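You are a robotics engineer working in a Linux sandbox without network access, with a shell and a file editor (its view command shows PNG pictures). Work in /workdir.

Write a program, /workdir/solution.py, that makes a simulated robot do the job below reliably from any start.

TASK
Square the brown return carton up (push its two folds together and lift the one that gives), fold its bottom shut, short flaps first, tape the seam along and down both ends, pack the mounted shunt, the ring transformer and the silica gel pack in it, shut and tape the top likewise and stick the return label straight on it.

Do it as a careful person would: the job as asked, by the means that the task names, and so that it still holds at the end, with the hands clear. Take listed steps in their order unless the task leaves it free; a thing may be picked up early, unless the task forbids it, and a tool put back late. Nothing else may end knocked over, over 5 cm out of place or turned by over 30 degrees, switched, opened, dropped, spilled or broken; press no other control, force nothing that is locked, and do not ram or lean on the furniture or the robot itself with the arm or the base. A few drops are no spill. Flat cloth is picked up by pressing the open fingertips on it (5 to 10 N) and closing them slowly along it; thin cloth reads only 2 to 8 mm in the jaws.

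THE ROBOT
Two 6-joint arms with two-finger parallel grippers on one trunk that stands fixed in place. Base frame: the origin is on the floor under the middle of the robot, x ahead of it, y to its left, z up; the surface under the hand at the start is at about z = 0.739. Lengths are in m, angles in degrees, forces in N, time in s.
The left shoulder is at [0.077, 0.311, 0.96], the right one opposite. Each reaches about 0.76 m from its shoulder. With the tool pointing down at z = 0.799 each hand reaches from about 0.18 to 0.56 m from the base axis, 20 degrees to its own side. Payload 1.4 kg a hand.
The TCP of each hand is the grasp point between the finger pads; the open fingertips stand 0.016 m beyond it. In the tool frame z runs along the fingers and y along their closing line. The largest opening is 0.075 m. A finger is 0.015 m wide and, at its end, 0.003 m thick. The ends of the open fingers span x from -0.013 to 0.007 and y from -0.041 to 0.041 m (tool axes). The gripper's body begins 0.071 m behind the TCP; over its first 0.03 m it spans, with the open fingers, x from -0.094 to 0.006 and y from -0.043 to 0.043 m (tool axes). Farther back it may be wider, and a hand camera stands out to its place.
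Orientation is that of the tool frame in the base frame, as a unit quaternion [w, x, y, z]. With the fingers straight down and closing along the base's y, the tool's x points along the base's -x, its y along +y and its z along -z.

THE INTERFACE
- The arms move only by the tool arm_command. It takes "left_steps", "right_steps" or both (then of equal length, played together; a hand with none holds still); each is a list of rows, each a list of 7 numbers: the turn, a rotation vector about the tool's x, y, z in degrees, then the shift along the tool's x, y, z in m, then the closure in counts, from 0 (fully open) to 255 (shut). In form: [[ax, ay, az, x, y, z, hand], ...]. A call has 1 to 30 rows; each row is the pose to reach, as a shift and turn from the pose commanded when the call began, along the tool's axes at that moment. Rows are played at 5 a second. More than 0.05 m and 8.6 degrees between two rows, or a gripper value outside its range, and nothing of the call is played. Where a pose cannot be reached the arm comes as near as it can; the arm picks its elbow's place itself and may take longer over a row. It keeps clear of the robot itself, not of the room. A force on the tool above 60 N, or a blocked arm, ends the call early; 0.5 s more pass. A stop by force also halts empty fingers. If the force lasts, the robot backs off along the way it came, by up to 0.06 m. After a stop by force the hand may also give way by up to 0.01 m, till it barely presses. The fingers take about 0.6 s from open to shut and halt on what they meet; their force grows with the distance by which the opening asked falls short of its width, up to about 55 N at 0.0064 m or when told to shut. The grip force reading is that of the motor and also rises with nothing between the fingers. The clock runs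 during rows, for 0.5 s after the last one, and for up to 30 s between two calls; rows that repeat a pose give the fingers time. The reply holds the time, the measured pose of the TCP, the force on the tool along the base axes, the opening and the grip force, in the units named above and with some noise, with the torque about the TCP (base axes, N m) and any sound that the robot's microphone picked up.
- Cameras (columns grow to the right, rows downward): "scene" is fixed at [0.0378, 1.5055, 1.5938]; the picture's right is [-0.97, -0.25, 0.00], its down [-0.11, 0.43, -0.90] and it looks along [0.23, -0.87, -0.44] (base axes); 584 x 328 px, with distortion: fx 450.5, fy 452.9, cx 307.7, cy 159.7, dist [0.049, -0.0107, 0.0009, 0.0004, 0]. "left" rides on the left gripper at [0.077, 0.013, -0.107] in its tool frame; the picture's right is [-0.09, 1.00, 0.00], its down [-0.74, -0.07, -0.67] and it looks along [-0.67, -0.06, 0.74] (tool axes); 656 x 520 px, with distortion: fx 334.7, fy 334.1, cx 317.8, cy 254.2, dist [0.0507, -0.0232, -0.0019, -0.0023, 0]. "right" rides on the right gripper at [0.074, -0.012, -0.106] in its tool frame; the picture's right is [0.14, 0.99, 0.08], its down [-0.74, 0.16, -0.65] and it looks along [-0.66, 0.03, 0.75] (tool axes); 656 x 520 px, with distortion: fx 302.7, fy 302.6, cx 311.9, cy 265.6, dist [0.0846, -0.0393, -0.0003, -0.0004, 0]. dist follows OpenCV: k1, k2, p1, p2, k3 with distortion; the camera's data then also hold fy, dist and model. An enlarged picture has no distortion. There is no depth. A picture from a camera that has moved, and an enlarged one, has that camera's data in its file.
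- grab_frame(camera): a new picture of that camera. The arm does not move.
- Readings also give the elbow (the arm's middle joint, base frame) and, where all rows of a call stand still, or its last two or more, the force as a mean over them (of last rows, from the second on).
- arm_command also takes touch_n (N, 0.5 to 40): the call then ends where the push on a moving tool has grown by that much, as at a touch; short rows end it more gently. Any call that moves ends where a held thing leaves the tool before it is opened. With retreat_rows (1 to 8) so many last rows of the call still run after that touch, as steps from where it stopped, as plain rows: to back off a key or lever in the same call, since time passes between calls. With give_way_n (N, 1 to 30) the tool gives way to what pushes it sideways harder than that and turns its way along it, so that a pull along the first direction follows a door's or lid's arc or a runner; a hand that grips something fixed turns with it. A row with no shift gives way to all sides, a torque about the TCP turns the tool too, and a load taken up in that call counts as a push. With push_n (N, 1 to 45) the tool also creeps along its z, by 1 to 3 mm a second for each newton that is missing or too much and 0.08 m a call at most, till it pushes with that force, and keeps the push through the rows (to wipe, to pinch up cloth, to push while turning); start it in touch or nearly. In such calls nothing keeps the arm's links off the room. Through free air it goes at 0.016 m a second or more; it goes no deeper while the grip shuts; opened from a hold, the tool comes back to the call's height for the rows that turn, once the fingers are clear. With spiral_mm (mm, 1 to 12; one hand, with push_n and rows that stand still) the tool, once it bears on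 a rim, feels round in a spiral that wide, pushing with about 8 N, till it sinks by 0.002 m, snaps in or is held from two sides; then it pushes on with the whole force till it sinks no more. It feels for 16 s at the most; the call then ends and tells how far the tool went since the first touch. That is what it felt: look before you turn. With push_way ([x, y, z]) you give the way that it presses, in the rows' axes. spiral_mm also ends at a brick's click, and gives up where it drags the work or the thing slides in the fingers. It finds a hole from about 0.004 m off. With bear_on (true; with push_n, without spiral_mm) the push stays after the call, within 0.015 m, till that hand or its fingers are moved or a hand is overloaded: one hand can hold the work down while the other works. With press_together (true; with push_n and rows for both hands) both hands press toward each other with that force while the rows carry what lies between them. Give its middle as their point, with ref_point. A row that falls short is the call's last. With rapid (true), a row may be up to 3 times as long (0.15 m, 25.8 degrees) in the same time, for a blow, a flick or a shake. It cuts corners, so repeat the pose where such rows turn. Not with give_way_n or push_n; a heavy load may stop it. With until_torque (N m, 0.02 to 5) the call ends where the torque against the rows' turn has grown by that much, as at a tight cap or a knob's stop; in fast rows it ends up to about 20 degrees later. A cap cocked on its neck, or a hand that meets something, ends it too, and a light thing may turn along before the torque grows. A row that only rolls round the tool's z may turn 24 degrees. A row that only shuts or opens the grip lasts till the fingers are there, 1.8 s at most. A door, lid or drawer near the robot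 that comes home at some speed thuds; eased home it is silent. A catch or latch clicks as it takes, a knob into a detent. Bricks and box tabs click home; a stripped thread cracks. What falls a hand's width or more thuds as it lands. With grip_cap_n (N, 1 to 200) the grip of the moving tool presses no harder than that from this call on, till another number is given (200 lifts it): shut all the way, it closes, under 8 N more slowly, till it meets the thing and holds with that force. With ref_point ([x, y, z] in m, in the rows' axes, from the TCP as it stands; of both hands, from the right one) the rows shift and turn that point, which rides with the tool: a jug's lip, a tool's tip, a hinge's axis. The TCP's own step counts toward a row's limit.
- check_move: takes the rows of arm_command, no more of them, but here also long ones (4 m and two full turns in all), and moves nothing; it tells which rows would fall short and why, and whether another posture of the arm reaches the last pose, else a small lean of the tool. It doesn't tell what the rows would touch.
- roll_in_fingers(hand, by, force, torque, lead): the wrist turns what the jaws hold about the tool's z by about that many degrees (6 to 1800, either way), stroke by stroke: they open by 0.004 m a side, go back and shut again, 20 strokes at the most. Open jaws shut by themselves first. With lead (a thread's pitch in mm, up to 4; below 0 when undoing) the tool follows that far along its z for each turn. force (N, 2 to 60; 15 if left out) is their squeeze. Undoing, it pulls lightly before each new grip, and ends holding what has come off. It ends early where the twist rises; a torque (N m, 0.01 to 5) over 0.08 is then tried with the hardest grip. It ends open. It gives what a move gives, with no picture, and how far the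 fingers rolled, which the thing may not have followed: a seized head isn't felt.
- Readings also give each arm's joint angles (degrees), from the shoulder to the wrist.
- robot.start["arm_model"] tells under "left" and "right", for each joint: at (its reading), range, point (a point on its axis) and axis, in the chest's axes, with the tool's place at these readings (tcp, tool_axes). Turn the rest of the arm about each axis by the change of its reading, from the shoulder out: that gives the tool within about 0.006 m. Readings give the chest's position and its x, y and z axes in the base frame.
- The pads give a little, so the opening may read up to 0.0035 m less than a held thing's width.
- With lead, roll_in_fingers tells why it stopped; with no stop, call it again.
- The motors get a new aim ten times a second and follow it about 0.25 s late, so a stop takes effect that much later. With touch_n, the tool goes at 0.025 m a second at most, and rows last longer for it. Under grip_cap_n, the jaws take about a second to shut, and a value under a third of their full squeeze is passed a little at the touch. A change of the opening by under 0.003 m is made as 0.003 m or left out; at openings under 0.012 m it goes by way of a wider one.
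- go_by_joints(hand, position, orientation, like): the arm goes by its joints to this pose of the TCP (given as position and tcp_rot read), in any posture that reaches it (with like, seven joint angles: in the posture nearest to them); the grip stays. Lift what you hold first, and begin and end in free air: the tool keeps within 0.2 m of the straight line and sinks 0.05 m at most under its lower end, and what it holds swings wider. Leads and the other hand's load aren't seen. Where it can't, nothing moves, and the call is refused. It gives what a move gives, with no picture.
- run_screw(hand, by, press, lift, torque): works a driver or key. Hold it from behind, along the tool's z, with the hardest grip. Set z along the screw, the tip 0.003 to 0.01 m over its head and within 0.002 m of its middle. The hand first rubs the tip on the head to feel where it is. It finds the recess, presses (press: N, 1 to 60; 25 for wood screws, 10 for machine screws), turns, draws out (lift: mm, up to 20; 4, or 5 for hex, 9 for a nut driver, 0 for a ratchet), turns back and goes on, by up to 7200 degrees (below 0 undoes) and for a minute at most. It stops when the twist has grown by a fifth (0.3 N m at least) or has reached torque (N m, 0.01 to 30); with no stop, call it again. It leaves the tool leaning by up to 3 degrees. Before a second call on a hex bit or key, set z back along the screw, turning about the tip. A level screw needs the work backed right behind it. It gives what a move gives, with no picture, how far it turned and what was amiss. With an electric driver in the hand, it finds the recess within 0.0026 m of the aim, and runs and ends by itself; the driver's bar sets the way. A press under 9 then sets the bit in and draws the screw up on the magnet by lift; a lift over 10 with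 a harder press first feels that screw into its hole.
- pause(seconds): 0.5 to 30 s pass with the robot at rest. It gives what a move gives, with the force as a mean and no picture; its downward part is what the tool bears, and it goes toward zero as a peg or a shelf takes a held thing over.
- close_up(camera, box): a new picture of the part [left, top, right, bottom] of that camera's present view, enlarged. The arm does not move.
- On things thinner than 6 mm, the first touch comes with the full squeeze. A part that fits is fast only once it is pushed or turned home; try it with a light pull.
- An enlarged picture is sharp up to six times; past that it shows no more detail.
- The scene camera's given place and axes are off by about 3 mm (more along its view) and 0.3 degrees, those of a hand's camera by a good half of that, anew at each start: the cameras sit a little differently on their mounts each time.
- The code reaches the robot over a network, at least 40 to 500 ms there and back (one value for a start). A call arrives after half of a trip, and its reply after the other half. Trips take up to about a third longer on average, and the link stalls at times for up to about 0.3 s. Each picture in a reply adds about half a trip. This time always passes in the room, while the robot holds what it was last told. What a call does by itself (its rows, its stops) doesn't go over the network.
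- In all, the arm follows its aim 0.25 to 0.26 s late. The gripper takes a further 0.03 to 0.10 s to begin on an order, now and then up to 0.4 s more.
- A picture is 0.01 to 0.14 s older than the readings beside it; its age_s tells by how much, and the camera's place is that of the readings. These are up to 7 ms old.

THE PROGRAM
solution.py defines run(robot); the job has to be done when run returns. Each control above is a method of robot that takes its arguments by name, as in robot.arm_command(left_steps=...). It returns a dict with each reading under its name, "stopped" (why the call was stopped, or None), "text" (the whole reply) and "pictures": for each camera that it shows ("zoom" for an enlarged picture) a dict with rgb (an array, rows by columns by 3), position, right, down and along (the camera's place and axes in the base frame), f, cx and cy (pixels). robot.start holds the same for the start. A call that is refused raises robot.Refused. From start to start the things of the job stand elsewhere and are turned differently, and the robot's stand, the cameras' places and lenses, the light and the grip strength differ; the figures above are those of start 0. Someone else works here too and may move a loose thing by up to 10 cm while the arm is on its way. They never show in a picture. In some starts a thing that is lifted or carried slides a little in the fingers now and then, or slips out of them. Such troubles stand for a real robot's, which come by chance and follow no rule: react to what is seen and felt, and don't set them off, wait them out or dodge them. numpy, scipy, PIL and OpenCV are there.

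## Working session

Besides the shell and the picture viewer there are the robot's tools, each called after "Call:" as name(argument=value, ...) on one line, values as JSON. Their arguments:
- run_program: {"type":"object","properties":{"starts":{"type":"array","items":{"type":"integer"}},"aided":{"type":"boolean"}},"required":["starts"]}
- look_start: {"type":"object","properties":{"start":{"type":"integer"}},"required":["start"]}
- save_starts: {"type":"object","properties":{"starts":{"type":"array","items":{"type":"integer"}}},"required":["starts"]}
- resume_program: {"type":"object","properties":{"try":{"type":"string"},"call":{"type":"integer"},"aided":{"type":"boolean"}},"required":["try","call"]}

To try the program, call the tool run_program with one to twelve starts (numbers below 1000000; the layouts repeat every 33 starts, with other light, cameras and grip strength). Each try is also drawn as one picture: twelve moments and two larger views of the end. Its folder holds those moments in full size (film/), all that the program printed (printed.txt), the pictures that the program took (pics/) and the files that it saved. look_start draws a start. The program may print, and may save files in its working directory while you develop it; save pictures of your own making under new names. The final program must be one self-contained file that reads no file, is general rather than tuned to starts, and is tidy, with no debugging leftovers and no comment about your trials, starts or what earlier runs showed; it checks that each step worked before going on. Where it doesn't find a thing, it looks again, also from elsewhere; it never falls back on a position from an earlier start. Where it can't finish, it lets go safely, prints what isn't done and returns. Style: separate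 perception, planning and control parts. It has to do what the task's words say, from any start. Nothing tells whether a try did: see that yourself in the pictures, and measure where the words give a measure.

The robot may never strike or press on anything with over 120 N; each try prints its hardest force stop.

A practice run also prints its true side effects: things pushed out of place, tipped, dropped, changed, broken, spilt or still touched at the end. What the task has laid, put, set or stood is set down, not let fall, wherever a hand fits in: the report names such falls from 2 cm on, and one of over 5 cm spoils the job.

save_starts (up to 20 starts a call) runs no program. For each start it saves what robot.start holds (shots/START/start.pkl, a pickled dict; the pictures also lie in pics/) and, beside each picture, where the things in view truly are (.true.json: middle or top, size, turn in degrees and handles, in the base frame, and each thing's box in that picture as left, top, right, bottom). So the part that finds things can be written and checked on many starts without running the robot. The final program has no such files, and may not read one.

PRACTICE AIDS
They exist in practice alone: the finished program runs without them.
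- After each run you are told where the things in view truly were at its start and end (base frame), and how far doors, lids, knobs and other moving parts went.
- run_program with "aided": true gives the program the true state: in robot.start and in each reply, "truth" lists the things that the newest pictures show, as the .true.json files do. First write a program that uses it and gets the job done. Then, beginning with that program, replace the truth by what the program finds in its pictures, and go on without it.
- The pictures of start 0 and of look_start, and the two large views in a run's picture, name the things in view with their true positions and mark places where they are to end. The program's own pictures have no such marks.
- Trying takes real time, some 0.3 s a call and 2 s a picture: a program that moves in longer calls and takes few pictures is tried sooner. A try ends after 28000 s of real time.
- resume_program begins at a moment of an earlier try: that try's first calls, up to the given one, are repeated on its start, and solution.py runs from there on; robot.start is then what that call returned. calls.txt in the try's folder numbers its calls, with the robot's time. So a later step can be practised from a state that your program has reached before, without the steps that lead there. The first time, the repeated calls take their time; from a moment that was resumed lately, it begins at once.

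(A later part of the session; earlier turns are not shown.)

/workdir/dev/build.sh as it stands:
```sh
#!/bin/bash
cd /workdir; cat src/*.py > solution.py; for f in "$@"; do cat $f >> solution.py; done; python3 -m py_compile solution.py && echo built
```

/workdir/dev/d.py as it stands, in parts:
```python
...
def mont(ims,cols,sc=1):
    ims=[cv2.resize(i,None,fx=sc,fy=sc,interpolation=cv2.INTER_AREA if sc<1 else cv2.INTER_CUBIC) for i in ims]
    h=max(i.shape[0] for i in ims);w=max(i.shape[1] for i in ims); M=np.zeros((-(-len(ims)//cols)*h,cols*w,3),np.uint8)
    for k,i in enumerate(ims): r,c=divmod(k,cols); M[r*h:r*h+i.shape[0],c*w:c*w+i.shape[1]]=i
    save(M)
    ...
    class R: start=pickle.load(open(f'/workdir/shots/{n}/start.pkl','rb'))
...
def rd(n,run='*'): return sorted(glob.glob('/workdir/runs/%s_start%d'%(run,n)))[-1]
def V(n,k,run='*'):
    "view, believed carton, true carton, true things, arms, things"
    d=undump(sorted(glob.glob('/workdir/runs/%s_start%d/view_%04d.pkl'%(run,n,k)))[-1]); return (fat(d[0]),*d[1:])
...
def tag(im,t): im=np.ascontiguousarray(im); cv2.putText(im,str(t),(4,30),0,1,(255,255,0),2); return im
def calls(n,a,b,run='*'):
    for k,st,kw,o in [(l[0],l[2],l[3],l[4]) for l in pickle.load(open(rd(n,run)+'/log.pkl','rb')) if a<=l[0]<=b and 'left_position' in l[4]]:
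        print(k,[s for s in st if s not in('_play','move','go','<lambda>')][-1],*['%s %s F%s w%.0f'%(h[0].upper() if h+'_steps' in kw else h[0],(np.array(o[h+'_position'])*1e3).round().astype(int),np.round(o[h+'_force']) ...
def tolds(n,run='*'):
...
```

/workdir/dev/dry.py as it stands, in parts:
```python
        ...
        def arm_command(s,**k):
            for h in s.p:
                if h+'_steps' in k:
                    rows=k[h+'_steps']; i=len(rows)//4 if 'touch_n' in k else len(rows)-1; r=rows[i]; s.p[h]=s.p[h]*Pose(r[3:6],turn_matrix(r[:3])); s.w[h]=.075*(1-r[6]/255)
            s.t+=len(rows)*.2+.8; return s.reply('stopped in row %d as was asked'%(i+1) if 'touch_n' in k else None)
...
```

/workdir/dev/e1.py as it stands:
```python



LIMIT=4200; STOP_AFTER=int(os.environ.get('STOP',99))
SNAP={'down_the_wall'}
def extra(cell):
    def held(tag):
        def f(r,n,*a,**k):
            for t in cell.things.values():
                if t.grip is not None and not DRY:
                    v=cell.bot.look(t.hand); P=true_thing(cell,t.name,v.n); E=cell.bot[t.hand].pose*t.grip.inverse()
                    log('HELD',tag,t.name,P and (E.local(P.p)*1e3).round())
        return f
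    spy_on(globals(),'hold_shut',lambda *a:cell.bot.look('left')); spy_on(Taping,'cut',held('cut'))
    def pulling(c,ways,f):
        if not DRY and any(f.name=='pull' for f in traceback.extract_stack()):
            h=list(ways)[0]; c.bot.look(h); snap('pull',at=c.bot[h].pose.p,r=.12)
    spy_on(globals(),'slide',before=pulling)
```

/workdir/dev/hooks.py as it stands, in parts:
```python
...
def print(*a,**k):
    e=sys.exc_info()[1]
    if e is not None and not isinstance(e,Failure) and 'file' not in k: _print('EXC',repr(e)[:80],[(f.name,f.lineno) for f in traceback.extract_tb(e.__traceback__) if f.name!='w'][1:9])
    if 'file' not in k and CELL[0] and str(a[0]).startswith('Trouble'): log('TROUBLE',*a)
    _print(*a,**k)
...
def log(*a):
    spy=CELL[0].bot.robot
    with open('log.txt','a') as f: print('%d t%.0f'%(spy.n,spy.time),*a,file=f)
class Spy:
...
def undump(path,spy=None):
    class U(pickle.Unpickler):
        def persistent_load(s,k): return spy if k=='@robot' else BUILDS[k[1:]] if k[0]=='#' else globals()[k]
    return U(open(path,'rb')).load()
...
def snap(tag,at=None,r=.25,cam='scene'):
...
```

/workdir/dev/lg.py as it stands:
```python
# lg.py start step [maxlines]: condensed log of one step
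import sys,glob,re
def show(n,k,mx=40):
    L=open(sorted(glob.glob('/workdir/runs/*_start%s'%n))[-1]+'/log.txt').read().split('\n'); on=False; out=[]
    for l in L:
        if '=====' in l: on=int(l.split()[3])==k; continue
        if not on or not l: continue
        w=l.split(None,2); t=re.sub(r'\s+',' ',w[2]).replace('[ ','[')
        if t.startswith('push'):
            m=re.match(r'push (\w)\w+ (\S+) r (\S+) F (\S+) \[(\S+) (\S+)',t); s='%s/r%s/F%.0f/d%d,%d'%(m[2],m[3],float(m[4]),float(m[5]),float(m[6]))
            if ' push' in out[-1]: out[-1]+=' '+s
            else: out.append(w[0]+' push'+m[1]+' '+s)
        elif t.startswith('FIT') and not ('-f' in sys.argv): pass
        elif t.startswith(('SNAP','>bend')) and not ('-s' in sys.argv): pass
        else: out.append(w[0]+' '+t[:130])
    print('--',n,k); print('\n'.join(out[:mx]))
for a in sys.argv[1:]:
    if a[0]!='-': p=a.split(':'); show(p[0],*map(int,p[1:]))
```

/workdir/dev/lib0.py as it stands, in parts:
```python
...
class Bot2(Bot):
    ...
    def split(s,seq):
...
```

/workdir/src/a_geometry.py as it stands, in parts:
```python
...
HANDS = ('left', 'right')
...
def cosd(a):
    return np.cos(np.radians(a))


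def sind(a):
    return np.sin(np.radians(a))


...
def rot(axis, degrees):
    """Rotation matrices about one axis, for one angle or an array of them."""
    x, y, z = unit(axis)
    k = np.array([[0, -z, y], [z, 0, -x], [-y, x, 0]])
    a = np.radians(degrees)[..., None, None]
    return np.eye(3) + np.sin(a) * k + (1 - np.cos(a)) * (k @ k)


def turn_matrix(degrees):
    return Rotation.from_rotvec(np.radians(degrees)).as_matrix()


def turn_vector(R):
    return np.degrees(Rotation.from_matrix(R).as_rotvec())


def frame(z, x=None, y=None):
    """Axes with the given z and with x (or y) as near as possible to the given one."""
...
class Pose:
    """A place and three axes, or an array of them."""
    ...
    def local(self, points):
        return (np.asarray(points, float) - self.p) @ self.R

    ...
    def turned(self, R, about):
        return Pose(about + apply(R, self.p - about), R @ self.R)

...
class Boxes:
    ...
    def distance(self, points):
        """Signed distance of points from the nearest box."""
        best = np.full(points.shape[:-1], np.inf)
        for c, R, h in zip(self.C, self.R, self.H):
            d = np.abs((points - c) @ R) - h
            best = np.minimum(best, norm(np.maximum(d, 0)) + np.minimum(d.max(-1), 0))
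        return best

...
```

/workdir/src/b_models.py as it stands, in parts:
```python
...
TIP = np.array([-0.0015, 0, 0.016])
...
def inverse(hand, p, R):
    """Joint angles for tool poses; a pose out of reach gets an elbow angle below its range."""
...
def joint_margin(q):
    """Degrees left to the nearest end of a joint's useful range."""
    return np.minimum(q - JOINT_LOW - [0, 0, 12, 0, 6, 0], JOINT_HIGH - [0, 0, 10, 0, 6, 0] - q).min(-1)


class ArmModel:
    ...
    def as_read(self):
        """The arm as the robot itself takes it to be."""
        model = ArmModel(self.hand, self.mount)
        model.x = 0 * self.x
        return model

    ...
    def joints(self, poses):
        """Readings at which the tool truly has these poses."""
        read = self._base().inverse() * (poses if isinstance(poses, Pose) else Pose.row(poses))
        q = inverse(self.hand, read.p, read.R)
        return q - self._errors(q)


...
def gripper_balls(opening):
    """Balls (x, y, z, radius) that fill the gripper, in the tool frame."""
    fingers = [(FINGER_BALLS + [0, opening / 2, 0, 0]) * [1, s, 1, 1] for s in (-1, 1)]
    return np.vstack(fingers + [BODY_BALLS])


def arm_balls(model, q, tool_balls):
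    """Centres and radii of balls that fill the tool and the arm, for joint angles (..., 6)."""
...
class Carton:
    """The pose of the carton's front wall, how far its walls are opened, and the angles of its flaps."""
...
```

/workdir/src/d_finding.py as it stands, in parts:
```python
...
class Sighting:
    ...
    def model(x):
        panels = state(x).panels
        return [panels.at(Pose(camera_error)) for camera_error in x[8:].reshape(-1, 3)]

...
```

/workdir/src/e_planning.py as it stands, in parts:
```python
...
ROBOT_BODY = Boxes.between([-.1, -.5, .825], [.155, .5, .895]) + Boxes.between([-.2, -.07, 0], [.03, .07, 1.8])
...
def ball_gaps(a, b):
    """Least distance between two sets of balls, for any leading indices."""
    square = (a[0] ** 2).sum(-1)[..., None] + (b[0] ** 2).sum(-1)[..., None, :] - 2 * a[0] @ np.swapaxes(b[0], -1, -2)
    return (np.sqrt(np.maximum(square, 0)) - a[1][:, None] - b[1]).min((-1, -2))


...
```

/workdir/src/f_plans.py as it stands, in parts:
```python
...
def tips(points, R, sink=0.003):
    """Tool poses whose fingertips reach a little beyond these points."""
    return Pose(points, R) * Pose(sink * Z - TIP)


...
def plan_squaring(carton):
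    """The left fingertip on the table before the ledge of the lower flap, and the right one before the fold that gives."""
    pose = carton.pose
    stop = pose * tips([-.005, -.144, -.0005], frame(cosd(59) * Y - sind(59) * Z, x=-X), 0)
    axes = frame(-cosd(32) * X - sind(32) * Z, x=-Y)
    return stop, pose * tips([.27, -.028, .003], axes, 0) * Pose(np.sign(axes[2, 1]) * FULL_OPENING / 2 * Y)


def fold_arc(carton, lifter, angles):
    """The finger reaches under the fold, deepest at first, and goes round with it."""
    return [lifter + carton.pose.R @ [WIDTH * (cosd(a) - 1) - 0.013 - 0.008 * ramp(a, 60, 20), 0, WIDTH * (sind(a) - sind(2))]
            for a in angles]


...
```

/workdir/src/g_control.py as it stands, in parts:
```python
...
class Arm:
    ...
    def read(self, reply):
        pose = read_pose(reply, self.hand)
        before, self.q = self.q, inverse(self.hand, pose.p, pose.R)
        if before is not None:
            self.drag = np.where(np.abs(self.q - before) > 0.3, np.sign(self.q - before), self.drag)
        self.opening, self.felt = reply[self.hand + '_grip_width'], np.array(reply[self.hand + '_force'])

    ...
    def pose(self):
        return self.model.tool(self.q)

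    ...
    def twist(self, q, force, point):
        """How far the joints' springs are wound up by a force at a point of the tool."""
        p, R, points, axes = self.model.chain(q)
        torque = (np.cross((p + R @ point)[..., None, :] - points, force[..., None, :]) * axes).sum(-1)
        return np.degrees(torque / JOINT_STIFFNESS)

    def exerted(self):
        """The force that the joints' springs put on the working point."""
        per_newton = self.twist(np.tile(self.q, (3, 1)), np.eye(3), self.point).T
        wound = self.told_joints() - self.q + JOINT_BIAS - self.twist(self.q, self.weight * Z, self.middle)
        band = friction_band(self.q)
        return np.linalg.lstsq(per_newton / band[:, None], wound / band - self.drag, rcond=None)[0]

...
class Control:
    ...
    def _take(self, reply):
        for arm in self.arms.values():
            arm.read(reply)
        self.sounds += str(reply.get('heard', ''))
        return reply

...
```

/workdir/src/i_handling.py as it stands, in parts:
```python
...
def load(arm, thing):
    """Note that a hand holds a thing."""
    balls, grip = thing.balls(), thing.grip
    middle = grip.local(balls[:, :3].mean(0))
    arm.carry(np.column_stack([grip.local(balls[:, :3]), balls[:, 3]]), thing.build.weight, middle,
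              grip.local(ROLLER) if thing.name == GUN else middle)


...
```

```bash
cd /workdir && python3 dev/lg.py 147:1 152:1:50 90:1 | grep -v "pin\|>pick\|>put\|GLANCE\|GRIP\|set_down" | cut -c1-140
```

```text
-- 147 1
63 FLATPLACE [0.391 0.079] -114 [0.45 0.06] -110
63 PARK tape gun [0.316 -0.422] -50
76 >drag_carton
76 PAIR plan_drag [22. 22. inf] [27. 46. inf] gap 234
82 drag left [0. 0. 0.] ex [0.2 0.5 0.4] err [-0.5 -0.4 0.2] h 3.2
83 drag right [0. 0. 0.] ex [0.3 -0.9 1.4] err [-0.9 -1.1 -0.7] h 2.3
84 drag right [0. 0. 0.] ex [0.2 -0.9 0.9] err [3.6 1. 0.4] h 3.4
85 drag right [0. 0. 0.] ex [0.7 -1.9 7.3] err [-1.1 -1.9 -1.2] h 1.8
86 drag left [-1.6 -3.6 0. ] ex [-1. -3.3 4.6] err [-0.5 1.2 -0.3] h 2.7
86 drag right [1.6 3.6 0. ] ex [2. 3.5 -2.1] err [2.5 0.8 2.2] h 5.2
87 drag left [-1.4 -3.8 0. ] ex [-1.2 -3.6 0.5] err [-1.3 1.3 1.7] h 4.7
87 drag right [1.4 3.8 0. ] ex [1.8 2.8 -2.4] err [-2.3 1.7 0.5] h 3.5
88 drag left [0. 0. 0.] ex [-0.1 -1. 2.1] err [-2.6 1.6 -2.4] h 40.6
88 drag right [0. 0. 0.] ex [-0.1 0.3 -0.1] err [0.5 2.5 -0.3] h 42.7
92 CARTON [0.421 -0.005 0.737] yaw -111 up None op 2 fl [0 0 0 0 0 0 0 0]
92 >open_walls
119 CARTON [0.45 0.062 0.809] yaw -111 up None op 88 fl [0 0 0 0 0 0 0 0]
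-- 152 1
75 FLATPLACE [0.412 0.091] -3 [0.45 0.15] -90
75 PARK tape gun [0.375 -0.325] -62
89 >drag_carton
89 PAIR plan_drag [20. 44. inf] [14. 74. inf] gap 92
95 drag left [0. 0. 0.] ex [-0.1 0.7 1.1] err [-0.3 0.1 0.9] h 3.9
96 drag right [0. 0. 0.] ex [0.2 -0.2 0. ] err [1.7 -0.5 0.9] h 4.9
97 drag right [0. 0. 0.] ex [0.4 -0.1 1.9] err [0.7 -1. -0.4] h 3.7
98 drag right [0. 0. 0.] ex [0.5 -0. 0.8] err [0.7 -0.5 1.8] h 5.9
99 drag left [-0.2 -4. 0. ] ex [0.1 -2.4 -0.3] err [1. -6. 2.8] h 5.8
99 drag right [0.2 4. 0. ] ex [0.3 2.9 -0.5] err [3.2 5. 2.6] h 6.6
100 drag left [-3.2 -2.4 0. ] ex [-2. -3. -0.8] err [-9. 2.4 3.9] h 6.9
100 drag right [3.2 2.4 0. ] ex [2.8 2.9 -0.1] err [5.3 -1.2 2.9] h 6.9
101 drag left [0. 0. 0.] ex [0.4 -1.3 3.5] err [-1.7 0.4 -3.1] h 39.9
101 drag right [0. 0. 0.] ex [0.4 -0.4 1.3] err [2.7 -1.2 -1.9] h 42.1
105 CARTON [0.479 0.084 0.752] yaw -46 up None op 2 fl [0 0 0 0 0 0 0 0]
105 >drag_carton
105 PAIR plan_drag [29. 21. inf] [24. 32. inf] gap 198
110 drag left [0. 0. 0.] ex [-0.1 -0.1 0.5] err [-2.2 0.4 0.8] h 4.8
111 drag left [0. 0. 0.] ex [-0. 0.1 -0.4] err [0.5 0.3 1.1] h 5.2
112 drag left [0. 0. 0.] ex [-0.2 0. -1.2] err [0.8 0.3 1.1] h 5.2
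113 drag right [0. 0. 0.] ex [-0.3 0.3 0.2] err [2. -1.5 2.8] h 7.8
114 drag right [0. 0. 0.] ex [-1.3 0.1 1.4] err [0.2 -1.8 0.4] h 5.4
115 drag right [0. 0. 0.] ex [-1.6 -0.1 2.9] err [0.1 -1.8 0.5] h 5.5
116 drag left [2.8 -2.9 0. ] ex [1.8 -1.3 -0.9] err [11.3 -7.3 4.3] h 8.4
116 drag right [-2.8 2.9 0. ] ex [-2.9 3. -0.6] err [2.3 0.1 1.5] h 6.5
117 drag left [0. -4. 0.] ex [0.3 -3.2 -1.2] err [-0.5 -4.4 1.9] h 5.9
117 drag right [-0. 4. 0.] ex [-0.7 3. 0.7] err [5.3 6. 1.7] h 6.7
118 drag left [0. 0. 0.] ex [0.2 0.2 -0.8] err [-0.3 -0.4 0.1] h 44.1
118 drag right [0. 0. 0.] ex [-1.1 0.5 4.7] err [-0.8 0.3 -0.4] h 44.7
122 CARTON [0.456 0.077 0.752] yaw -88 up None op 2 fl [0 0 0 0 0 0 0 0]
122 >open_walls
147 CARTON [0.458 0.151 0.825] yaw -89 up None op 87 fl [0 0 0 0 0 0 0 0]
-- 90 1
65 FLATPLACE [0.416 0.166] -84 [0.45 0.18] -85
65 PARK tape gun [0.315 -0.221] -69
79 >drag_carton
79 PAIR plan_drag [15. 23. inf] [13. 79. inf] gap 163
85 drag left [0. 0. 0.] ex [-0.2 0.7 0.5] err [0.4 0.5 1.6] h 4.6
86 drag left [0. 0. 0.] ex [-0.1 1.1 4.6] err [-0.8 0.5 -0. ] h 3.0
87 drag right [0. 0. 0.] ex [0.7 0.5 -2.9] err [3. 0.4 3.1] h 7.2
88 drag right [0. 0. 0.] ex [0.2 0.1 -1.4] err [2.2 0.6 1.4] h 5.5
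89 drag right [0. 0. 0.] ex [-0.1 -0.1 -0.9] err [2.4 0.9 1.6] h 5.7
90 drag left [0.4 -4. 0. ] ex [-0.3 -3.2 0.1] err [1.5 -0.5 1.5] h 4.5
90 drag right [-0.4 4. 0. ] ex [0.3 3.2 -0.9] err [-0.8 2.1 3.5] h 7.5
91 drag left [0.3 -4. 0. ] ex [0.4 -3.3 -0.2] err [-1.3 -1.7 2.1] h 5.1
91 drag right [-0.3 4. 0. ] ex [-0.1 3.7 0.2] err [0. 1.2 2.3] h 6.3
92 drag left [0. 0. 0.] ex [0.2 -0.8 -0.1] err [-0.8 0.7 -3. ] h 40.0
92 drag right [0. 0. 0.] ex [-0.1 -0.3 -0.2] err [-1.7 0. -6.2] h 37.8
96 CARTON [0.456 0.104 0.746] yaw -84 up None op 2 fl [0 0 0 0 0 0 0 0]
96 >open_walls
127 CARTON [0.452 0.253 0.745] yaw -85 up None op 1 fl [0 0 0 0 0 0 0 0]
127 TROUBLE Trouble while trying to square the carton up: the carton did not open.
127 >let_go
132 CARTON [0.449 0.254 0.746] yaw -84 up None op 2 fl [0 0 0 0 0 0 0 0]
132 FLATPLACE [0.442 0.329] -84 [0.45 0.18] -85
132 >pull mounted shunt
132 PLAN reach the mounted shunt [12. 6. 32.] []
140 slid [-62.834 -84.171 -3. ] [array([-57.058, -82.124, -3. ])]
142 FIND mounted shunt [142] None
142 FIND mounted shunt [] None
144 FIND mounted shunt [144] [0.389 0.472] 7 m 0.88 v 1.00 s 1.06 ERR [-2. 6.] 0.3
144 PARK mounted shunt [0.408 0.568] -39
149 STOP stopped in row 3 (left hand): the held thing left the tool; the commanded pose is now the measured one
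```

```bash
cd /workdir; python3 dev/lg.py 90:1:200 | sed -n '20,200p' | grep -v "drag \|>put\|set_down\|PAIR" | cut -c1-120 | head -70; cat > /tmp/t.py <<'EOF'
exec(open('/workdir/dev/d.py').read())
calls(90,110,124,'073')
EOF
python3 /tmp/t.py
```

```text
96 CARTON [0.456 0.104 0.746] yaw -84 up None op 2 fl [0 0 0 0 0 0 0 0]
96 >open_walls
104 pin [-8.5 -147.1 -0.1]
110 pin [-4.9 -125.5 2.7]
127 CARTON [0.452 0.253 0.745] yaw -85 up None op 1 fl [0 0 0 0 0 0 0 0]
127 TROUBLE Trouble while trying to square the carton up: the carton did not open.
127 >let_go
132 CARTON [0.449 0.254 0.746] yaw -84 up None op 2 fl [0 0 0 0 0 0 0 0]
132 FLATPLACE [0.442 0.329] -84 [0.45 0.18] -85
132 >pull mounted shunt
132 PLAN reach the mounted shunt [12. 6. 32.] []
140 slid [-62.834 -84.171 -3. ] [array([-57.058, -82.124, -3. ])]
142 FIND mounted shunt [142] None
142 FIND mounted shunt [] None
144 FIND mounted shunt [144] [0.389 0.472] 7 m 0.88 v 1.00 s 1.06 ERR [-2. 6.] 0.3
144 PARK mounted shunt [0.408 0.568] -39
144 >pick mounted shunt
147 GLANCE mounted shunt [147] [0.387 0.47 ] 6 m 0.88 v 0.85 s 1.09 ERR [-4. 4.] -0.8
149 STOP stopped in row 3 (left hand): the held thing left the tool; the commanded pose is now the measured one
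149 GRIP left 0.0209
149 FAIL pick the mounted shunt is not in the hand
149 TROUBLE Trouble while trying to square the carton up: the mounted shunt is not in the hand.
149 >let_go
158 CARTON [0.429 0.222 0.746] yaw -75 up None op 2 fl [0 0 0 0 0 0 0 0]
160 FIND mounted shunt [160] [0.404 0.464] 155 m 0.95 v 1.00 s 1.07 ERR [-1. 3.] -0.7
160 FLATPLACE [0.41 0.294] -75 [0.45 0.18] -80
160 >drag_carton
179 CARTON [0.47 0.101 0.746] yaw -79 up None op 2 fl [0 0 0 0 0 0 0 0]
179 >open_walls
187 pin [-7.3 -146.4 0.1]
190 pin [-4.6 -126.6 2.8]
207 CARTON [0.46 0.25 0.746] yaw -82 up None op 2 fl [0 0 0 0 0 0 0 0]
207 TROUBLE Trouble while trying to square the carton up: the carton did not open.
207 >let_go
212 CARTON [0.457 0.25 0.746] yaw -82 up None op 2 fl [0 0 0 0 0 0 0 0]
212 FLATPLACE [0.446 0.324] -82 [0.45 0.18] -80
212 PARK mounted shunt [0.411 0.543] -54
212 >pick mounted shunt
215 GLANCE mounted shunt [215] [0.408 0.485] 173 m 0.89 v 0.92 s 1.08 ERR [-2. 4.] 0.7
217 FIND mounted shunt [217] [0.407 0.484] 172 m 0.90 v 1.00 s 1.07 ERR [-3. 3.] 0.2
217 PARK ring transformer [0.431 0.595] -144
217 >pick ring transformer
220 GLANCE ring transformer [220] [0.533 0.504] -175 m 0.87 v 1.00 s 0.99 ERR [-2. 5.] -0.2
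223 GRIP left 0.0536
229 >drag_carton
246 CARTON [0.487 0.116 0.746] yaw -71 up None op 2 fl [0 0 0 0 0 0 0 0]
246 >drag_carton
263 CARTON [0.492 0.095 0.747] yaw -73 up None op 3 fl [0 0 0 0 0 0 0 0]
263 >drag_carton
280 CARTON [0.468 0.105 0.746] yaw -79 up None op 2 fl [0 0 0 0 0 0 0 0]
280 >open_walls
287 pin [-7.7 -146.9 -0. ]
291 pin [-5.3 -125.4 2.8]
308 CARTON [0.459 0.179 0.818] yaw -81 up None op 88 fl [0 0 0 0 0 0 0 0]
110 height_at L [317 164 757] F[-10   0  17] w0 r [448 -88 826] F[1 0 2] w75 
111 pin_down L [316 164 757] F[-9 -2 16] w0 r [448 -88 826] F[0 0 1] w75 
112 open_walls l [316 164 757] F[-8 -1 18] w0 R [444 -87 786] F[-3 -1  4] w75 
113 settle l [316 164 757] F[-8  0 17] w0 R [449 -86 787] F[-5  0  3] w75 
114 settle l [316 164 757] F[-8 -1 17] w0 R [448 -86 786] F[0 0 2] w75 
115 settle l [316 164 757] F[-8 -1 17] w0 R [448 -87 786] F[-3 -1  2] w75 
116 open_walls l [317 164 757] F[-8 -1 17] w0 R [450 -70 787] F[ 2 -4  1] w75 
117 open_walls l [316 164 757] F[-10  -2  20] w0 R [448 -67 816] F[ 8 -3 -5] w75 
118 open_walls l [316 165 754] F[-6 -1 15] w0 R [438   4 908] F[ 0 -1 -2] w75 
119 open_walls l [316 165 754] F[-6 -2 16] w0 R [427 178 877] F[ -6 -10   3] w75 
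120 open_walls l [316 165 754] F[-6 -1 15] w0 R [427 178 877] F[ -6 -10   2] w75 
121 open_walls l [316 165 754] F[-7  0 16] w0 R [438  20 918] F[ 8  2 -1] w75 
122 open_walls L [320 164 757] F[-2  0  2] w0 r [438  20 918] F[ 6  2 -2] w75 
123 open_walls L [285 162 789] F[ 3 -1 -2] w0 R [439   0 938] F[ 0  1 -2] w75 
124 follow L [ 335  323 1064] F[ 1 -2 -2] w0 r [439   0 938] F[ 0  2 -2] w75 
```

```bash
cd /workdir && cat > dev/replay.py <<'EOF'

def run(robot):
    "REPLAY=(dir, first, last, rows per part, ckpt): repeats logged calls in parts with snaps"
    d,a,b,per,ck=REPLAY; d='/workdir/runs/'+d; spy=Spy(robot)
    cell,_,_,_,spy.scene=undump(d+'/%d.ckpt'%ck,spy); CELL[0]=cell; spy.n=1000
    for k,f,st,kw,o in pickle.load(open(d+'/log.pkl','rb')):
        if not a<=k<=b or f in('grab_frame','close_up'): continue
        if f!='arm_command': getattr(spy,f)(**kw); continue
        rows={h:kw.pop(h+'_steps') for h in HANDS if h+'_steps' in kw}; base={h:Pose() for h in rows}
        for i in range(0,len(list(rows.values())[0]),per):
            part={}
            for h,r in rows.items():
                P=[Pose(x[3:6],turn_matrix(x[:3])) for x in r[i:i+per]]
                part[h+'_steps']=[[*map(float,turn_vector((base[h].inverse()*p).R)),*map(float,(base[h].inverse()*p).p),x[6]] for p,x in zip(P,r[i:i+per])]; base[h]=P[-1]
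            cell.bot._take(spy.arm_command(**part,**kw)); snap('r%d_%d'%(k,i),**SNAPAT)
            log('   ',*['%s %s F%s w%.1f'%(h[0],(cell.bot[h].pose(TIP)*1e3).round(1),cell.bot[h].felt.round(),cell.bot[h].opening*1e3) for h in HANDS])
EOF
cat > dev/x.py <<'EOF'
REPLAY=('073_start90',116,118,6,1); SNAPAT=dict(at=np.array([.43,.08,.77]),r=.2)
EOF
dev/build.sh dev/hooks.py dev/e1.py dev/replay.py dev/x.py
```

```text
built
```

Call:
resume_program(try="073_start90", call=115, aided=true)

```text
start 90: the program ran to its end; ended at 332 s after 16 calls; force stops 0; side effects: ret carton right is still touched; picture: runs/074_start90/film.png
truly, at the start (base frame, m): brown return carton middle [0.417, 0.166, 0.743], turned -84.0 degrees; mounted shunt middle [0.405, 0.328, 0.756], turned 6.0 degrees; brown return carton inside top [0.368, 0.161, 0.82], turned -84.0 degrees; ring transformer middle [0.538, 0.474, 0.759], turned -177.0 degrees; silica gel pack middle [0.309, 0.492, 0.756], turned -82.0 degrees; return label middle [0.574, -0.335, 0.817], turned -84.0 degrees; brown return carton back bottom flap middle [0.339, 0.007, 0.752], turned to 0.0 degrees (shut 90.0, open 0.0); brown return carton front bottom flap middle [0.324, 0.157, 0.743], turned to 0.0 degrees (shut 90.0, open 0.0); brown return carton back wall middle [0.433, 0.017, 0.752], turned to 178.0 degrees (shut 90.0, open 0.0); brown return carton left bottom flap middle [0.324, 0.192, 0.75], turned to 0.0 degrees (shut 90.0, open 0.0); brown return carton left wall middle [0.414, 0.201, 0.75], turned to 2.0 degrees (shut 90.0, open 0.0); brown return carton back top flap middle [0.526, 0.027, 0.752], turned to 0.0 degrees (shut 90.0, open 0.0); red tape gun middle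 [0.461, -0.202, 0.771], turned 20.0 degrees; brown return carton front top flap middle [0.511, 0.176, 0.743], turned to 0.0 degrees (shut 90.0, open 0.0); brown return carton left top flap middle [0.503, 0.21, 0.75], turned to 0.0 degrees (shut 90.0, open 0.0)
truly, at the end (base frame, m): brown return carton middle [0.454, 0.208, 0.782], turned -87.0 degrees; mounted shunt middle [0.404, 0.329, 0.756], turned 5.0 degrees; brown return carton inside top [0.403, 0.233, 0.854], turned -87.0 degrees; ring transformer middle [0.538, 0.474, 0.759], turned -177.0 degrees; silica gel pack middle [0.309, 0.492, 0.756], turned -82.0 degrees; return label middle [0.574, -0.335, 0.817], turned -84.0 degrees; brown return carton front bottom flap middle [0.36, 0.204, 0.782], turned to 0.0 degrees (shut 90.0, open 0.0); brown return carton right wall middle [0.462, 0.036, 0.851], turned to 3.3 degrees (shut 90.0, open 0.0); brown return carton left bottom flap middle [0.363, 0.24, 0.777], turned to -0.2 degrees (shut 90.0, open 0.0); brown return carton right bottom flap middle [0.372, 0.032, 0.851], turned to -0.1 degrees (shut 90.0, open 0.0); brown return carton back wall middle [0.46, 0.072, 0.847], turned to 176.7 degrees (shut 90.0, open 0.0); brown return carton back bottom flap middle [0.366, 0.068, 0.846], turned to 0.5 degrees (shut 90.0, open 0.0); brown return carton back top flap middle [0.554, 0.076, 0.846], turned to 0.3 degrees (shut 90.0, open 0.0); brown return carton left wall middle [0.452, 0.244, 0.777], turned to 3.3 degrees (shut 90.0, open 0.0); brown return carton front top flap middle [0.548, 0.212, 0.782], turned to -0.4 degrees (shut 90.0, open 0.0); brown return carton left top flap middle [0.542, 0.247, 0.777], turned to 0.8 degrees (shut 90.0, open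 0.0)
truly, parts that move: brown return carton back bottom flap turns from 90 (shut) to 0 (open) degrees: 0 at the start, 0 to 0.5 on the way, 0.5 at the end; brown return carton front bottom flap turns from 90 (shut) to 0 (open) degrees: 0 at the start, -1.2 to 0 on the way, 0 at the end; brown return carton back wall turns from 90 (shut) to 0 (open) degrees: 178 at the start, 176.1 to 178 on the way, 176.7 at the end; brown return carton left bottom flap turns from 90 (shut) to 0 (open) degrees: 0 at the start, -0.3 to 1.6 on the way, -0.2 at the end; brown return carton left wall turns from 90 (shut) to 0 (open) degrees: 2 at the start, 2 to 3.9 on the way, 3.3 at the end; brown return carton back top flap turns from 90 (shut) to 0 (open) degrees: 0 at the start, 0 to 0.3 on the way, 0.3 at the end; brown return carton front top flap turns from 90 (shut) to 0 (open) degrees: 0 at the start, -0.5 to 0 on the way, -0.4 at the end; brown return carton left top flap turns from 90 (shut) to 0 (open) degrees: 0 at the start, 0 to 0.9 on the way, 0.8 at the end
```

```bash
cd /workdir && cat runs/074_start90/log.txt | sed 's/  */ /g' | cut -c1-140; cat > dev/sn.py <<'EOF'
exec(open('/workdir/dev/d.py').read())
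fs=sorted(glob.glob(rd(int(sys.argv[1]))+'/snap_*.jpg'))
if len(sys.argv)>4: fs=[fs[int(k)] for k in sys.argv[4:]]
mont([tag(cv2.imread(f)[...,::-1],f.split('_',3)[-1][:-4]) for f in fs],int(sys.argv[2]),float(sys.argv[3]))
EOF
python3 dev/sn.py 90 3 0.5 0 1 2 3 4 5
```

```text
1002 t313 SNAP r116_0 [0.458 0.103 0.746] yaw -86 up None op 2 fl [0 0 0 0 0 0 0 0]
1002 t313 l [322.8 170.7 743.5] F[-8. -2. 17.] w0.0 r [448.1 -62. 777.5] F[ 4. -5. 1.] w74.9
1004 t316 SNAP r116_6 [0.458 0.103 0.746] yaw -86 up None op 2 fl [0 0 0 0 0 0 0 0]
1004 t316 l [322.8 170.7 743.5] F[-9. -1. 19.] w0.0 r [447.9 -57.2 777.1] F[ 3. -3. -0.] w74.9
1006 t318 SNAP r117_0 [0.458 0.103 0.75 ] yaw -86 up None op 2 fl [0 0 0 1 0 0 0 0]
1006 t318 l [322.8 170.7 743.5] F[-10. -2. 20.] w0.0 r [446.5 -56.6 780.6] F[ 7. -1. -6.] w74.9
1008 t321 SNAP r117_6 [0.455 0.105 0.778] yaw -85 up None op 2 fl [-1 0 0 2 0 0 0 0]
1008 t321 l [322.8 170.8 743.8] F[-9. -1. 18.] w0.0 r [447.4 -54.4 802.6] F[ 5. -2. -5.] w74.9
1010 t323 SNAP r117_12 [0.455 0.105 0.781] yaw -85 up None op 2 fl [-1 0 0 2 0 0 0 0]
1010 t323 l [322.8 170.8 743.8] F[-8. -1. 18.] w0.0 r [447.5 -53.9 804.7] F[ 6. -4. -4.] w74.9
1012 t326 SNAP r118_0 [0.455 0.12 0.79 ] yaw -88 up None op 4 fl [0 0 0 0 0 0 0 1]
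1012 t326 l [322.9 171.4 740.8] F[-5. -1. 15.] w0.0 r [442.5 -26.8 857.5] F[ 2. 0. -3.] w74.9
1014 t329 SNAP r118_6 [0.456 0.138 0.809] yaw -87 up None op 3 fl [0 0 0 0 0 0 0 1]
1014 t329 l [322.9 171.4 740.8] F[-6. -2. 14.] w0.0 r [440.9 3.7 890.8] F[ 4. -0. -2.] w74.9
1016 t331 SNAP r118_12 [0.455 0.14 0.812] yaw -87 up None op 3 fl [0 0 0 0 0 0 0 1]
1016 t331 l [322.9 171.4 740.8] F[-6. -2. 14.] w0.0 r [435.1 17. 896. ] F[ 1. -0. -2.] w74.9
```

View /workdir/dev/m.png

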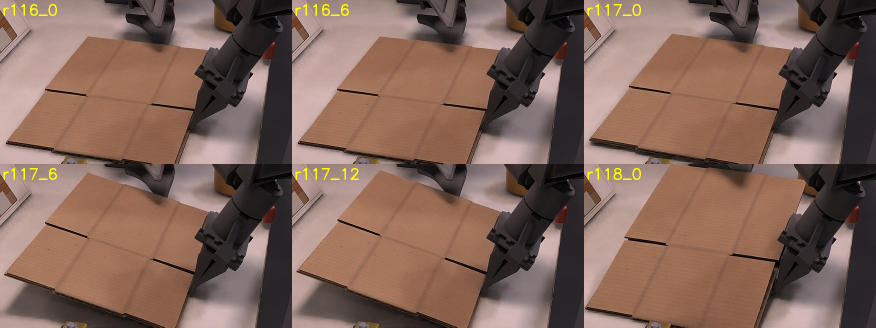

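```bash
cd /workdir; cat > /tmp/t.py <<'EOF'
exec(open('/workdir/dev/d.py').read())
for d in sorted(glob.glob('/workdir/runs/07[13]_*')):
    n=int(d.split('start')[1]); run=d.split('/')[-1][:3]; L=pickle.load(open(d+'/log.pkl','rb')); T=tolds(n,run); cell=undump(d+'/1.ckpt')[0]; vs=sorted(int(f[-8:-4]) for f in glob.glob(d+'/view_*.pkl'))
    for i,l in enumerate(L):
        if 'open_walls' in l[2] and 'settle' not in l[2] and len(l[3].get('right_steps',[]))==30 and 'follow' not in l[2] and len(L[i-1][3].get('right_steps',[]))<30 and len(L[i-2][3].get('right_steps',[]))<30:
            c=V(n,max(v for v in vs if v<l[0]),run)[1]; s=''
            for e in L[i-4:i+1]:
                a=cell.bot['right']; a.read(e[4]); a.told=T[e[0]][0]['right']; a.point=TIP; b=cell.bot['left']; b.read(e[4])
                tip=min((a.pose(TIP+k*.0375*Y) for k in(-1,1)),key=lambda p:p[2]); p=c.pose.local(tip)*1e3; f=a.exerted()@c.pose.R; q=c.pose.local(b.pose(TIP))*1e3
                s+=' | %.0f,%.0f F%.0f,%.0f z%.1f'%(p[0],p[2],f[0],f[2],q[2])
            print(n,'y%.0f'%q[1],s)
EOF
python3 /tmp/t.py
```

```text
132 y-117  | 271,5 F2,2 z2.8 | 255,3 F-2,-1 z2.8 | 246,37 F-1,1 z2.8 | 187,120 F-2,1 z2.9 | -4,108 F-3,-2 z3.1
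139 y-116  | 271,2 F-1,-0 z3.3 | 258,2 F-4,-2 z3.3 | 250,38 F-3,1 z3.4 | 188,123 F-3,0 z3.2 | -3,106 F-4,-2 z3.3
142 y-122  | 269,3 F-0,1 z3.1 | 258,4 F-4,-3 z3.1 | 247,39 F-2,2 z3.2 | 189,120 F-3,2 z3.3 | 5,106 F-7,-3 z3.2
144 y-119  | 270,4 F2,1 z1.7 | 258,4 F-3,-2 z1.7 | 252,37 F-3,2 z1.6 | 188,124 F-3,0 z1.7 | 1,108 F-5,-2 z2.0
145 y-120  | 270,2 F0,-0 z1.9 | 253,1 F-6,-2 z2.0 | 247,40 F-4,1 z1.9 | 183,123 F-2,1 z2.0 | -7,106 F-5,-4 z2.2
146 y-120  | 270,4 F-1,-1 z3.0 | 256,2 F-3,-2 z3.0 | 251,37 F-3,1 z3.0 | 189,124 F-3,1 z2.9 | 0,109 F-6,-2 z2.9
147 y-129  | 271,3 F2,2 z2.6 | 258,1 F-13,-6 z2.5 | 255,32 F-6,2 z2.8 | 180,126 F-2,-1 z-0.1 | 0,86 F-3,-1 z-0.2
148 y-126  | 271,3 F-0,-0 z2.6 | 257,4 F-3,-1 z2.6 | 249,39 F-3,-0 z2.6 | 188,122 F-2,1 z2.6 | 5,109 F-8,-3 z2.6
149 y-125  | 272,4 F-1,-0 z2.7 | 258,1 F-3,-2 z2.7 | 249,38 F-3,1 z2.7 | 187,124 F-3,0 z2.7 | 5,109 F-7,-2 z2.7
150 y-122  | 271,3 F2,1 z-0.2 | 255,0 F-7,-3 z-0.2 | 249,41 F-4,1 z-0.2 | 184,124 F-3,-0 z-0.2 | -5,103 F-4,-2 z-0.5
151 y-120  | 271,4 F2,2 z1.2 | 255,1 F-2,-1 z1.2 | 249,38 F-2,2 z1.5 | 187,123 F-2,1 z1.3 | 1,108 F-5,-3 z1.3
152 y-126  | 270,4 F-1,-0 z2.4 | 255,3 F-2,-2 z2.4 | 251,36 F-3,1 z2.4 | 188,123 F-4,0 z2.4 | 7,110 F-7,-2 z2.4
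147 y-128  | 270,3 F3,2 z2.8 | 252,1 F-4,-2 z2.8 | 244,44 F-0,2 z2.9 | 186,119 F-3,0 z2.9 | 10,106 F-15,-7 z2.8
152 y-126  | 270,3 F-1,-1 z1.5 | 253,3 F-2,-2 z1.5 | 249,37 F-2,2 z1.5 | 186,121 F-3,1 z1.6 | 6,109 F-8,-3 z1.5
90 y-126  | 271,3 F-1,-1 z2.1 | 254,4 F-3,-1 z2.1 | 253,33 F-3,2 z2.4 | 180,124 F-1,1 z-0.4 | 6,91 F-4,-1 z-0.5
90 y-127  | 271,11 F-2,-2 z2.5 | 254,5 F-2,-2 z2.5 | 251,40 F-3,1 z2.7 | 183,130 F-3,-2 z-0.5 | -2,104 F-3,-1 z-0.5
90 y-126  | 271,10 F-2,-2 z2.3 | 255,5 F-2,-2 z2.3 | 249,43 F-3,0 z2.3 | 188,126 F-4,-1 z2.3 | 3,115 F-4,-2 z2.3
```

```bash
cd /workdir && cat > /tmp/t.py <<'EOF'
exec(open('/workdir/dev/d.py').read())
cell=undump(rd(90,'073')+'/1.ckpt')[0]; L,R=cell.bot['left'],cell.bot['right']
for yaw,yy in ((-110,.06),(-90,.12),(-75,.18)):
  c=Carton(Pose([.46,yy,cell.table+.002],rot(Z,yaw)))
  for el,px in ((59,-.005),(50,-.005),(59,-.025)):
    s=''
    for y in (-.028,-.05,-.07):
        stop=c.pose*tips([px,-.127,.003],frame(cosd(el)*Y-sind(el)*Z,x=-X),0); lifter=plan_squaring(c)[1]+(y+.028)*c.pose.R[:,1]
        ql=L.model.joints([stop]); qr=R.model.joints(fold_arc(c,lifter,(2,20,50,100,120,140)))
        a=arm_balls(L.model,ql,gripper_balls(0)); b=arm_balls(R.model,qr,gripper_balls(.075))
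        at=arm_balls(L.model.as_read(),ql+L.twist(ql,np.array([-11*Z]),TIP),gripper_balls(0)); bt=arm_balls(R.model.as_read(),qr,gripper_balls(.075))
        s+=' | y%d m %.0f %.0f gap %s told %s'%(y*1e3,joint_margin(ql).min(),joint_margin(qr).min(),(1e3*ball_gaps(a,b)[-2:]).round(),(1e3*ball_gaps(at,bt)[-1]).round())
    print(yaw,el,px,s)
EOF
python3 /tmp/t.py
```

```text
-110 59 -0.005  | y-28 m 21 24 gap [29. -4.] told 16.0 | y-50 m 21 19 gap [ 19. -23.] told -1.0 | y-70 m 21 14 gap [ 14. -36.] told -12.0
-110 50 -0.005  | y-28 m 14 24 gap [52. 25.] told 44.0 | y-50 m 14 19 gap [37.  4.] told 26.0 | y-70 m 14 14 gap [ 27. -13.] told 11.0
-110 59 -0.025  | y-28 m 18 24 gap [46.  8.] told 26.0 | y-50 m 18 19 gap [38. -6.] told 12.0 | y-70 m 18 14 gap [ 34. -13.] told 3.0
-90 59 -0.005  | y-28 m 26 24 gap [30.  7.] told 22.0 | y-50 m 26 24 gap [ 15. -14.] told 4.0 | y-70 m 26 24 gap [  6. -32.] told -11.0
-90 50 -0.005  | y-28 m 21 24 gap [57. 37.] told 52.0 | y-50 m 21 24 gap [40. 16.] told 32.0 | y-70 m 21 24 gap [27. -2.] told 16.0
-90 59 -0.025  | y-28 m 22 24 gap [40.  8.] told 24.0 | y-50 m 22 24 gap [ 27. -12.] told 6.0 | y-70 m 22 24 gap [ 20. -27.] told -7.0
-75 59 -0.005  | y-28 m 30 -15 gap [38. 20.] told 32.0 | y-50 m 30 17 gap [22. -1.] told 13.0 | y-70 m 30 23 gap [ 10. -18.] told -3.0
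-75 50 -0.005  | y-28 m 26 -15 gap [67. 51.] told 63.0 | y-50 m 26 17 gap [50. 30.] told 43.0 | y-70 m 26 23 gap [36. 12.] told 26.0
-75 59 -0.025  | y-28 m 25 -15 gap [44. 17.] told 31.0 | y-50 m 25 17 gap [30. -3.] told 11.0 | y-70 m 25 23 gap [ 20. -21.] told -4.0
```

```bash
cd /workdir && cat > /tmp/t.py <<'EOF'
exec(open('/workdir/dev/d.py').read())
cell=undump(rd(90,'073')+'/1.ckpt')[0]; L,R=cell.bot['left'],cell.bot['right']
for ax,ay,az,rz in ((0,0,0,0),(8,0,0,0),(0,-15,0,0),(0,-25,0,0),(5,-20,0,0),(0,0,-25,0),(5,0,-30,0),(0,0,0,12),(0,0,0,20),(0,-15,0,10)):
    s=''
    for yaw,yy in ((-110,.06),(-90,.12),(-75,.18)):
        c=Carton(Pose([.45,yy,cell.table+.002],rot(Z,yaw))); y=-.055
        stop=c.pose*tips([-.005,-.127,.003],rot(Z,az)@rot(Y,ay)@rot(X,ax)@frame(cosd(59)*Y-sind(59)*Z,x=-X),0); lifter=plan_squaring(c)[1]+(y+.028)*c.pose.R[:,1]
        ql=L.model.joints([stop]); qr=R.model.joints([p.turned(rot(Z,rz),p(TIP)) for p in fold_arc(c,lifter,(60,100,120,140))])
        a=arm_balls(L.model,ql,gripper_balls(0)); b=arm_balls(R.model,qr,gripper_balls(.075))
        at=arm_balls(L.model.as_read(),ql+L.twist(ql,np.array([-11*Z]),TIP),gripper_balls(0)); bt=arm_balls(R.model.as_read(),qr,gripper_balls(.075))
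        s+=' | m %.0f %.0f gap %.0f told %.0f slab %.0f'%(joint_margin(ql).min(),joint_margin(qr).min(),1e3*ball_gaps(a,b).min(),1e3*ball_gaps(at,bt).min(),1e3*(ROBOT_BODY.distance(a[0])-a[1]).min())
    print(ax,ay,az,rz,s)
EOF
python3 /tmp/t.py
```

```text
0 0 0 0  | m 19 24 gap -27 told -5 slab 38 | m 25 26 gap -17 told -0 slab 37 | m 28 24 gap -3 told 9 slab 55
8 0 0 0  | m 13 24 gap -3 told 18 slab 18 | m 20 26 gap 10 told 26 slab 16 | m 25 24 gap 24 told 36 slab 34
0 -15 0 0  | m 13 24 gap 16 told 27 slab 51 | m 14 26 gap 3 told 17 slab 38 | m 15 24 gap 3 told 16 slab 44
0 -25 0 0  | m 10 24 gap 50 told 58 slab 50 | m 7 26 gap 33 told 44 slab 35 | m 7 24 gap 29 told 41 slab 37
5 -20 0 0  | m 8 24 gap 36 told 47 slab 31 | m 8 26 gap 24 told 38 slab 24 | m 10 24 gap 24 told 38 slab 28
0 0 -25 0  | m 12 24 gap 19 told 35 slab 44 | m 13 26 gap 8 told 26 slab 28 | m 14 24 gap 11 told 27 slab 34
5 0 -30 0  | m 7 24 gap 43 told 58 slab 29 | m 7 26 gap 31 told 48 slab 17 | m 8 24 gap 32 told 48 slab 20
0 0 0 12  | m 19 29 gap 2 told 21 slab 38 | m 25 23 gap 9 told 24 slab 37 | m 28 -24 gap 21 told 38 slab 55
0 0 0 20  | m 19 25 gap 22 told 39 slab 38 | m 25 23 gap 28 told 42 slab 37 | m 28 -42 gap 47 told 67 slab 55
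0 -15 0 10  | m 13 30 gap 37 told 49 slab 51 | m 14 24 gap 27 told 40 slab 38 | m 15 -19 gap 26 told 42 slab 44
```

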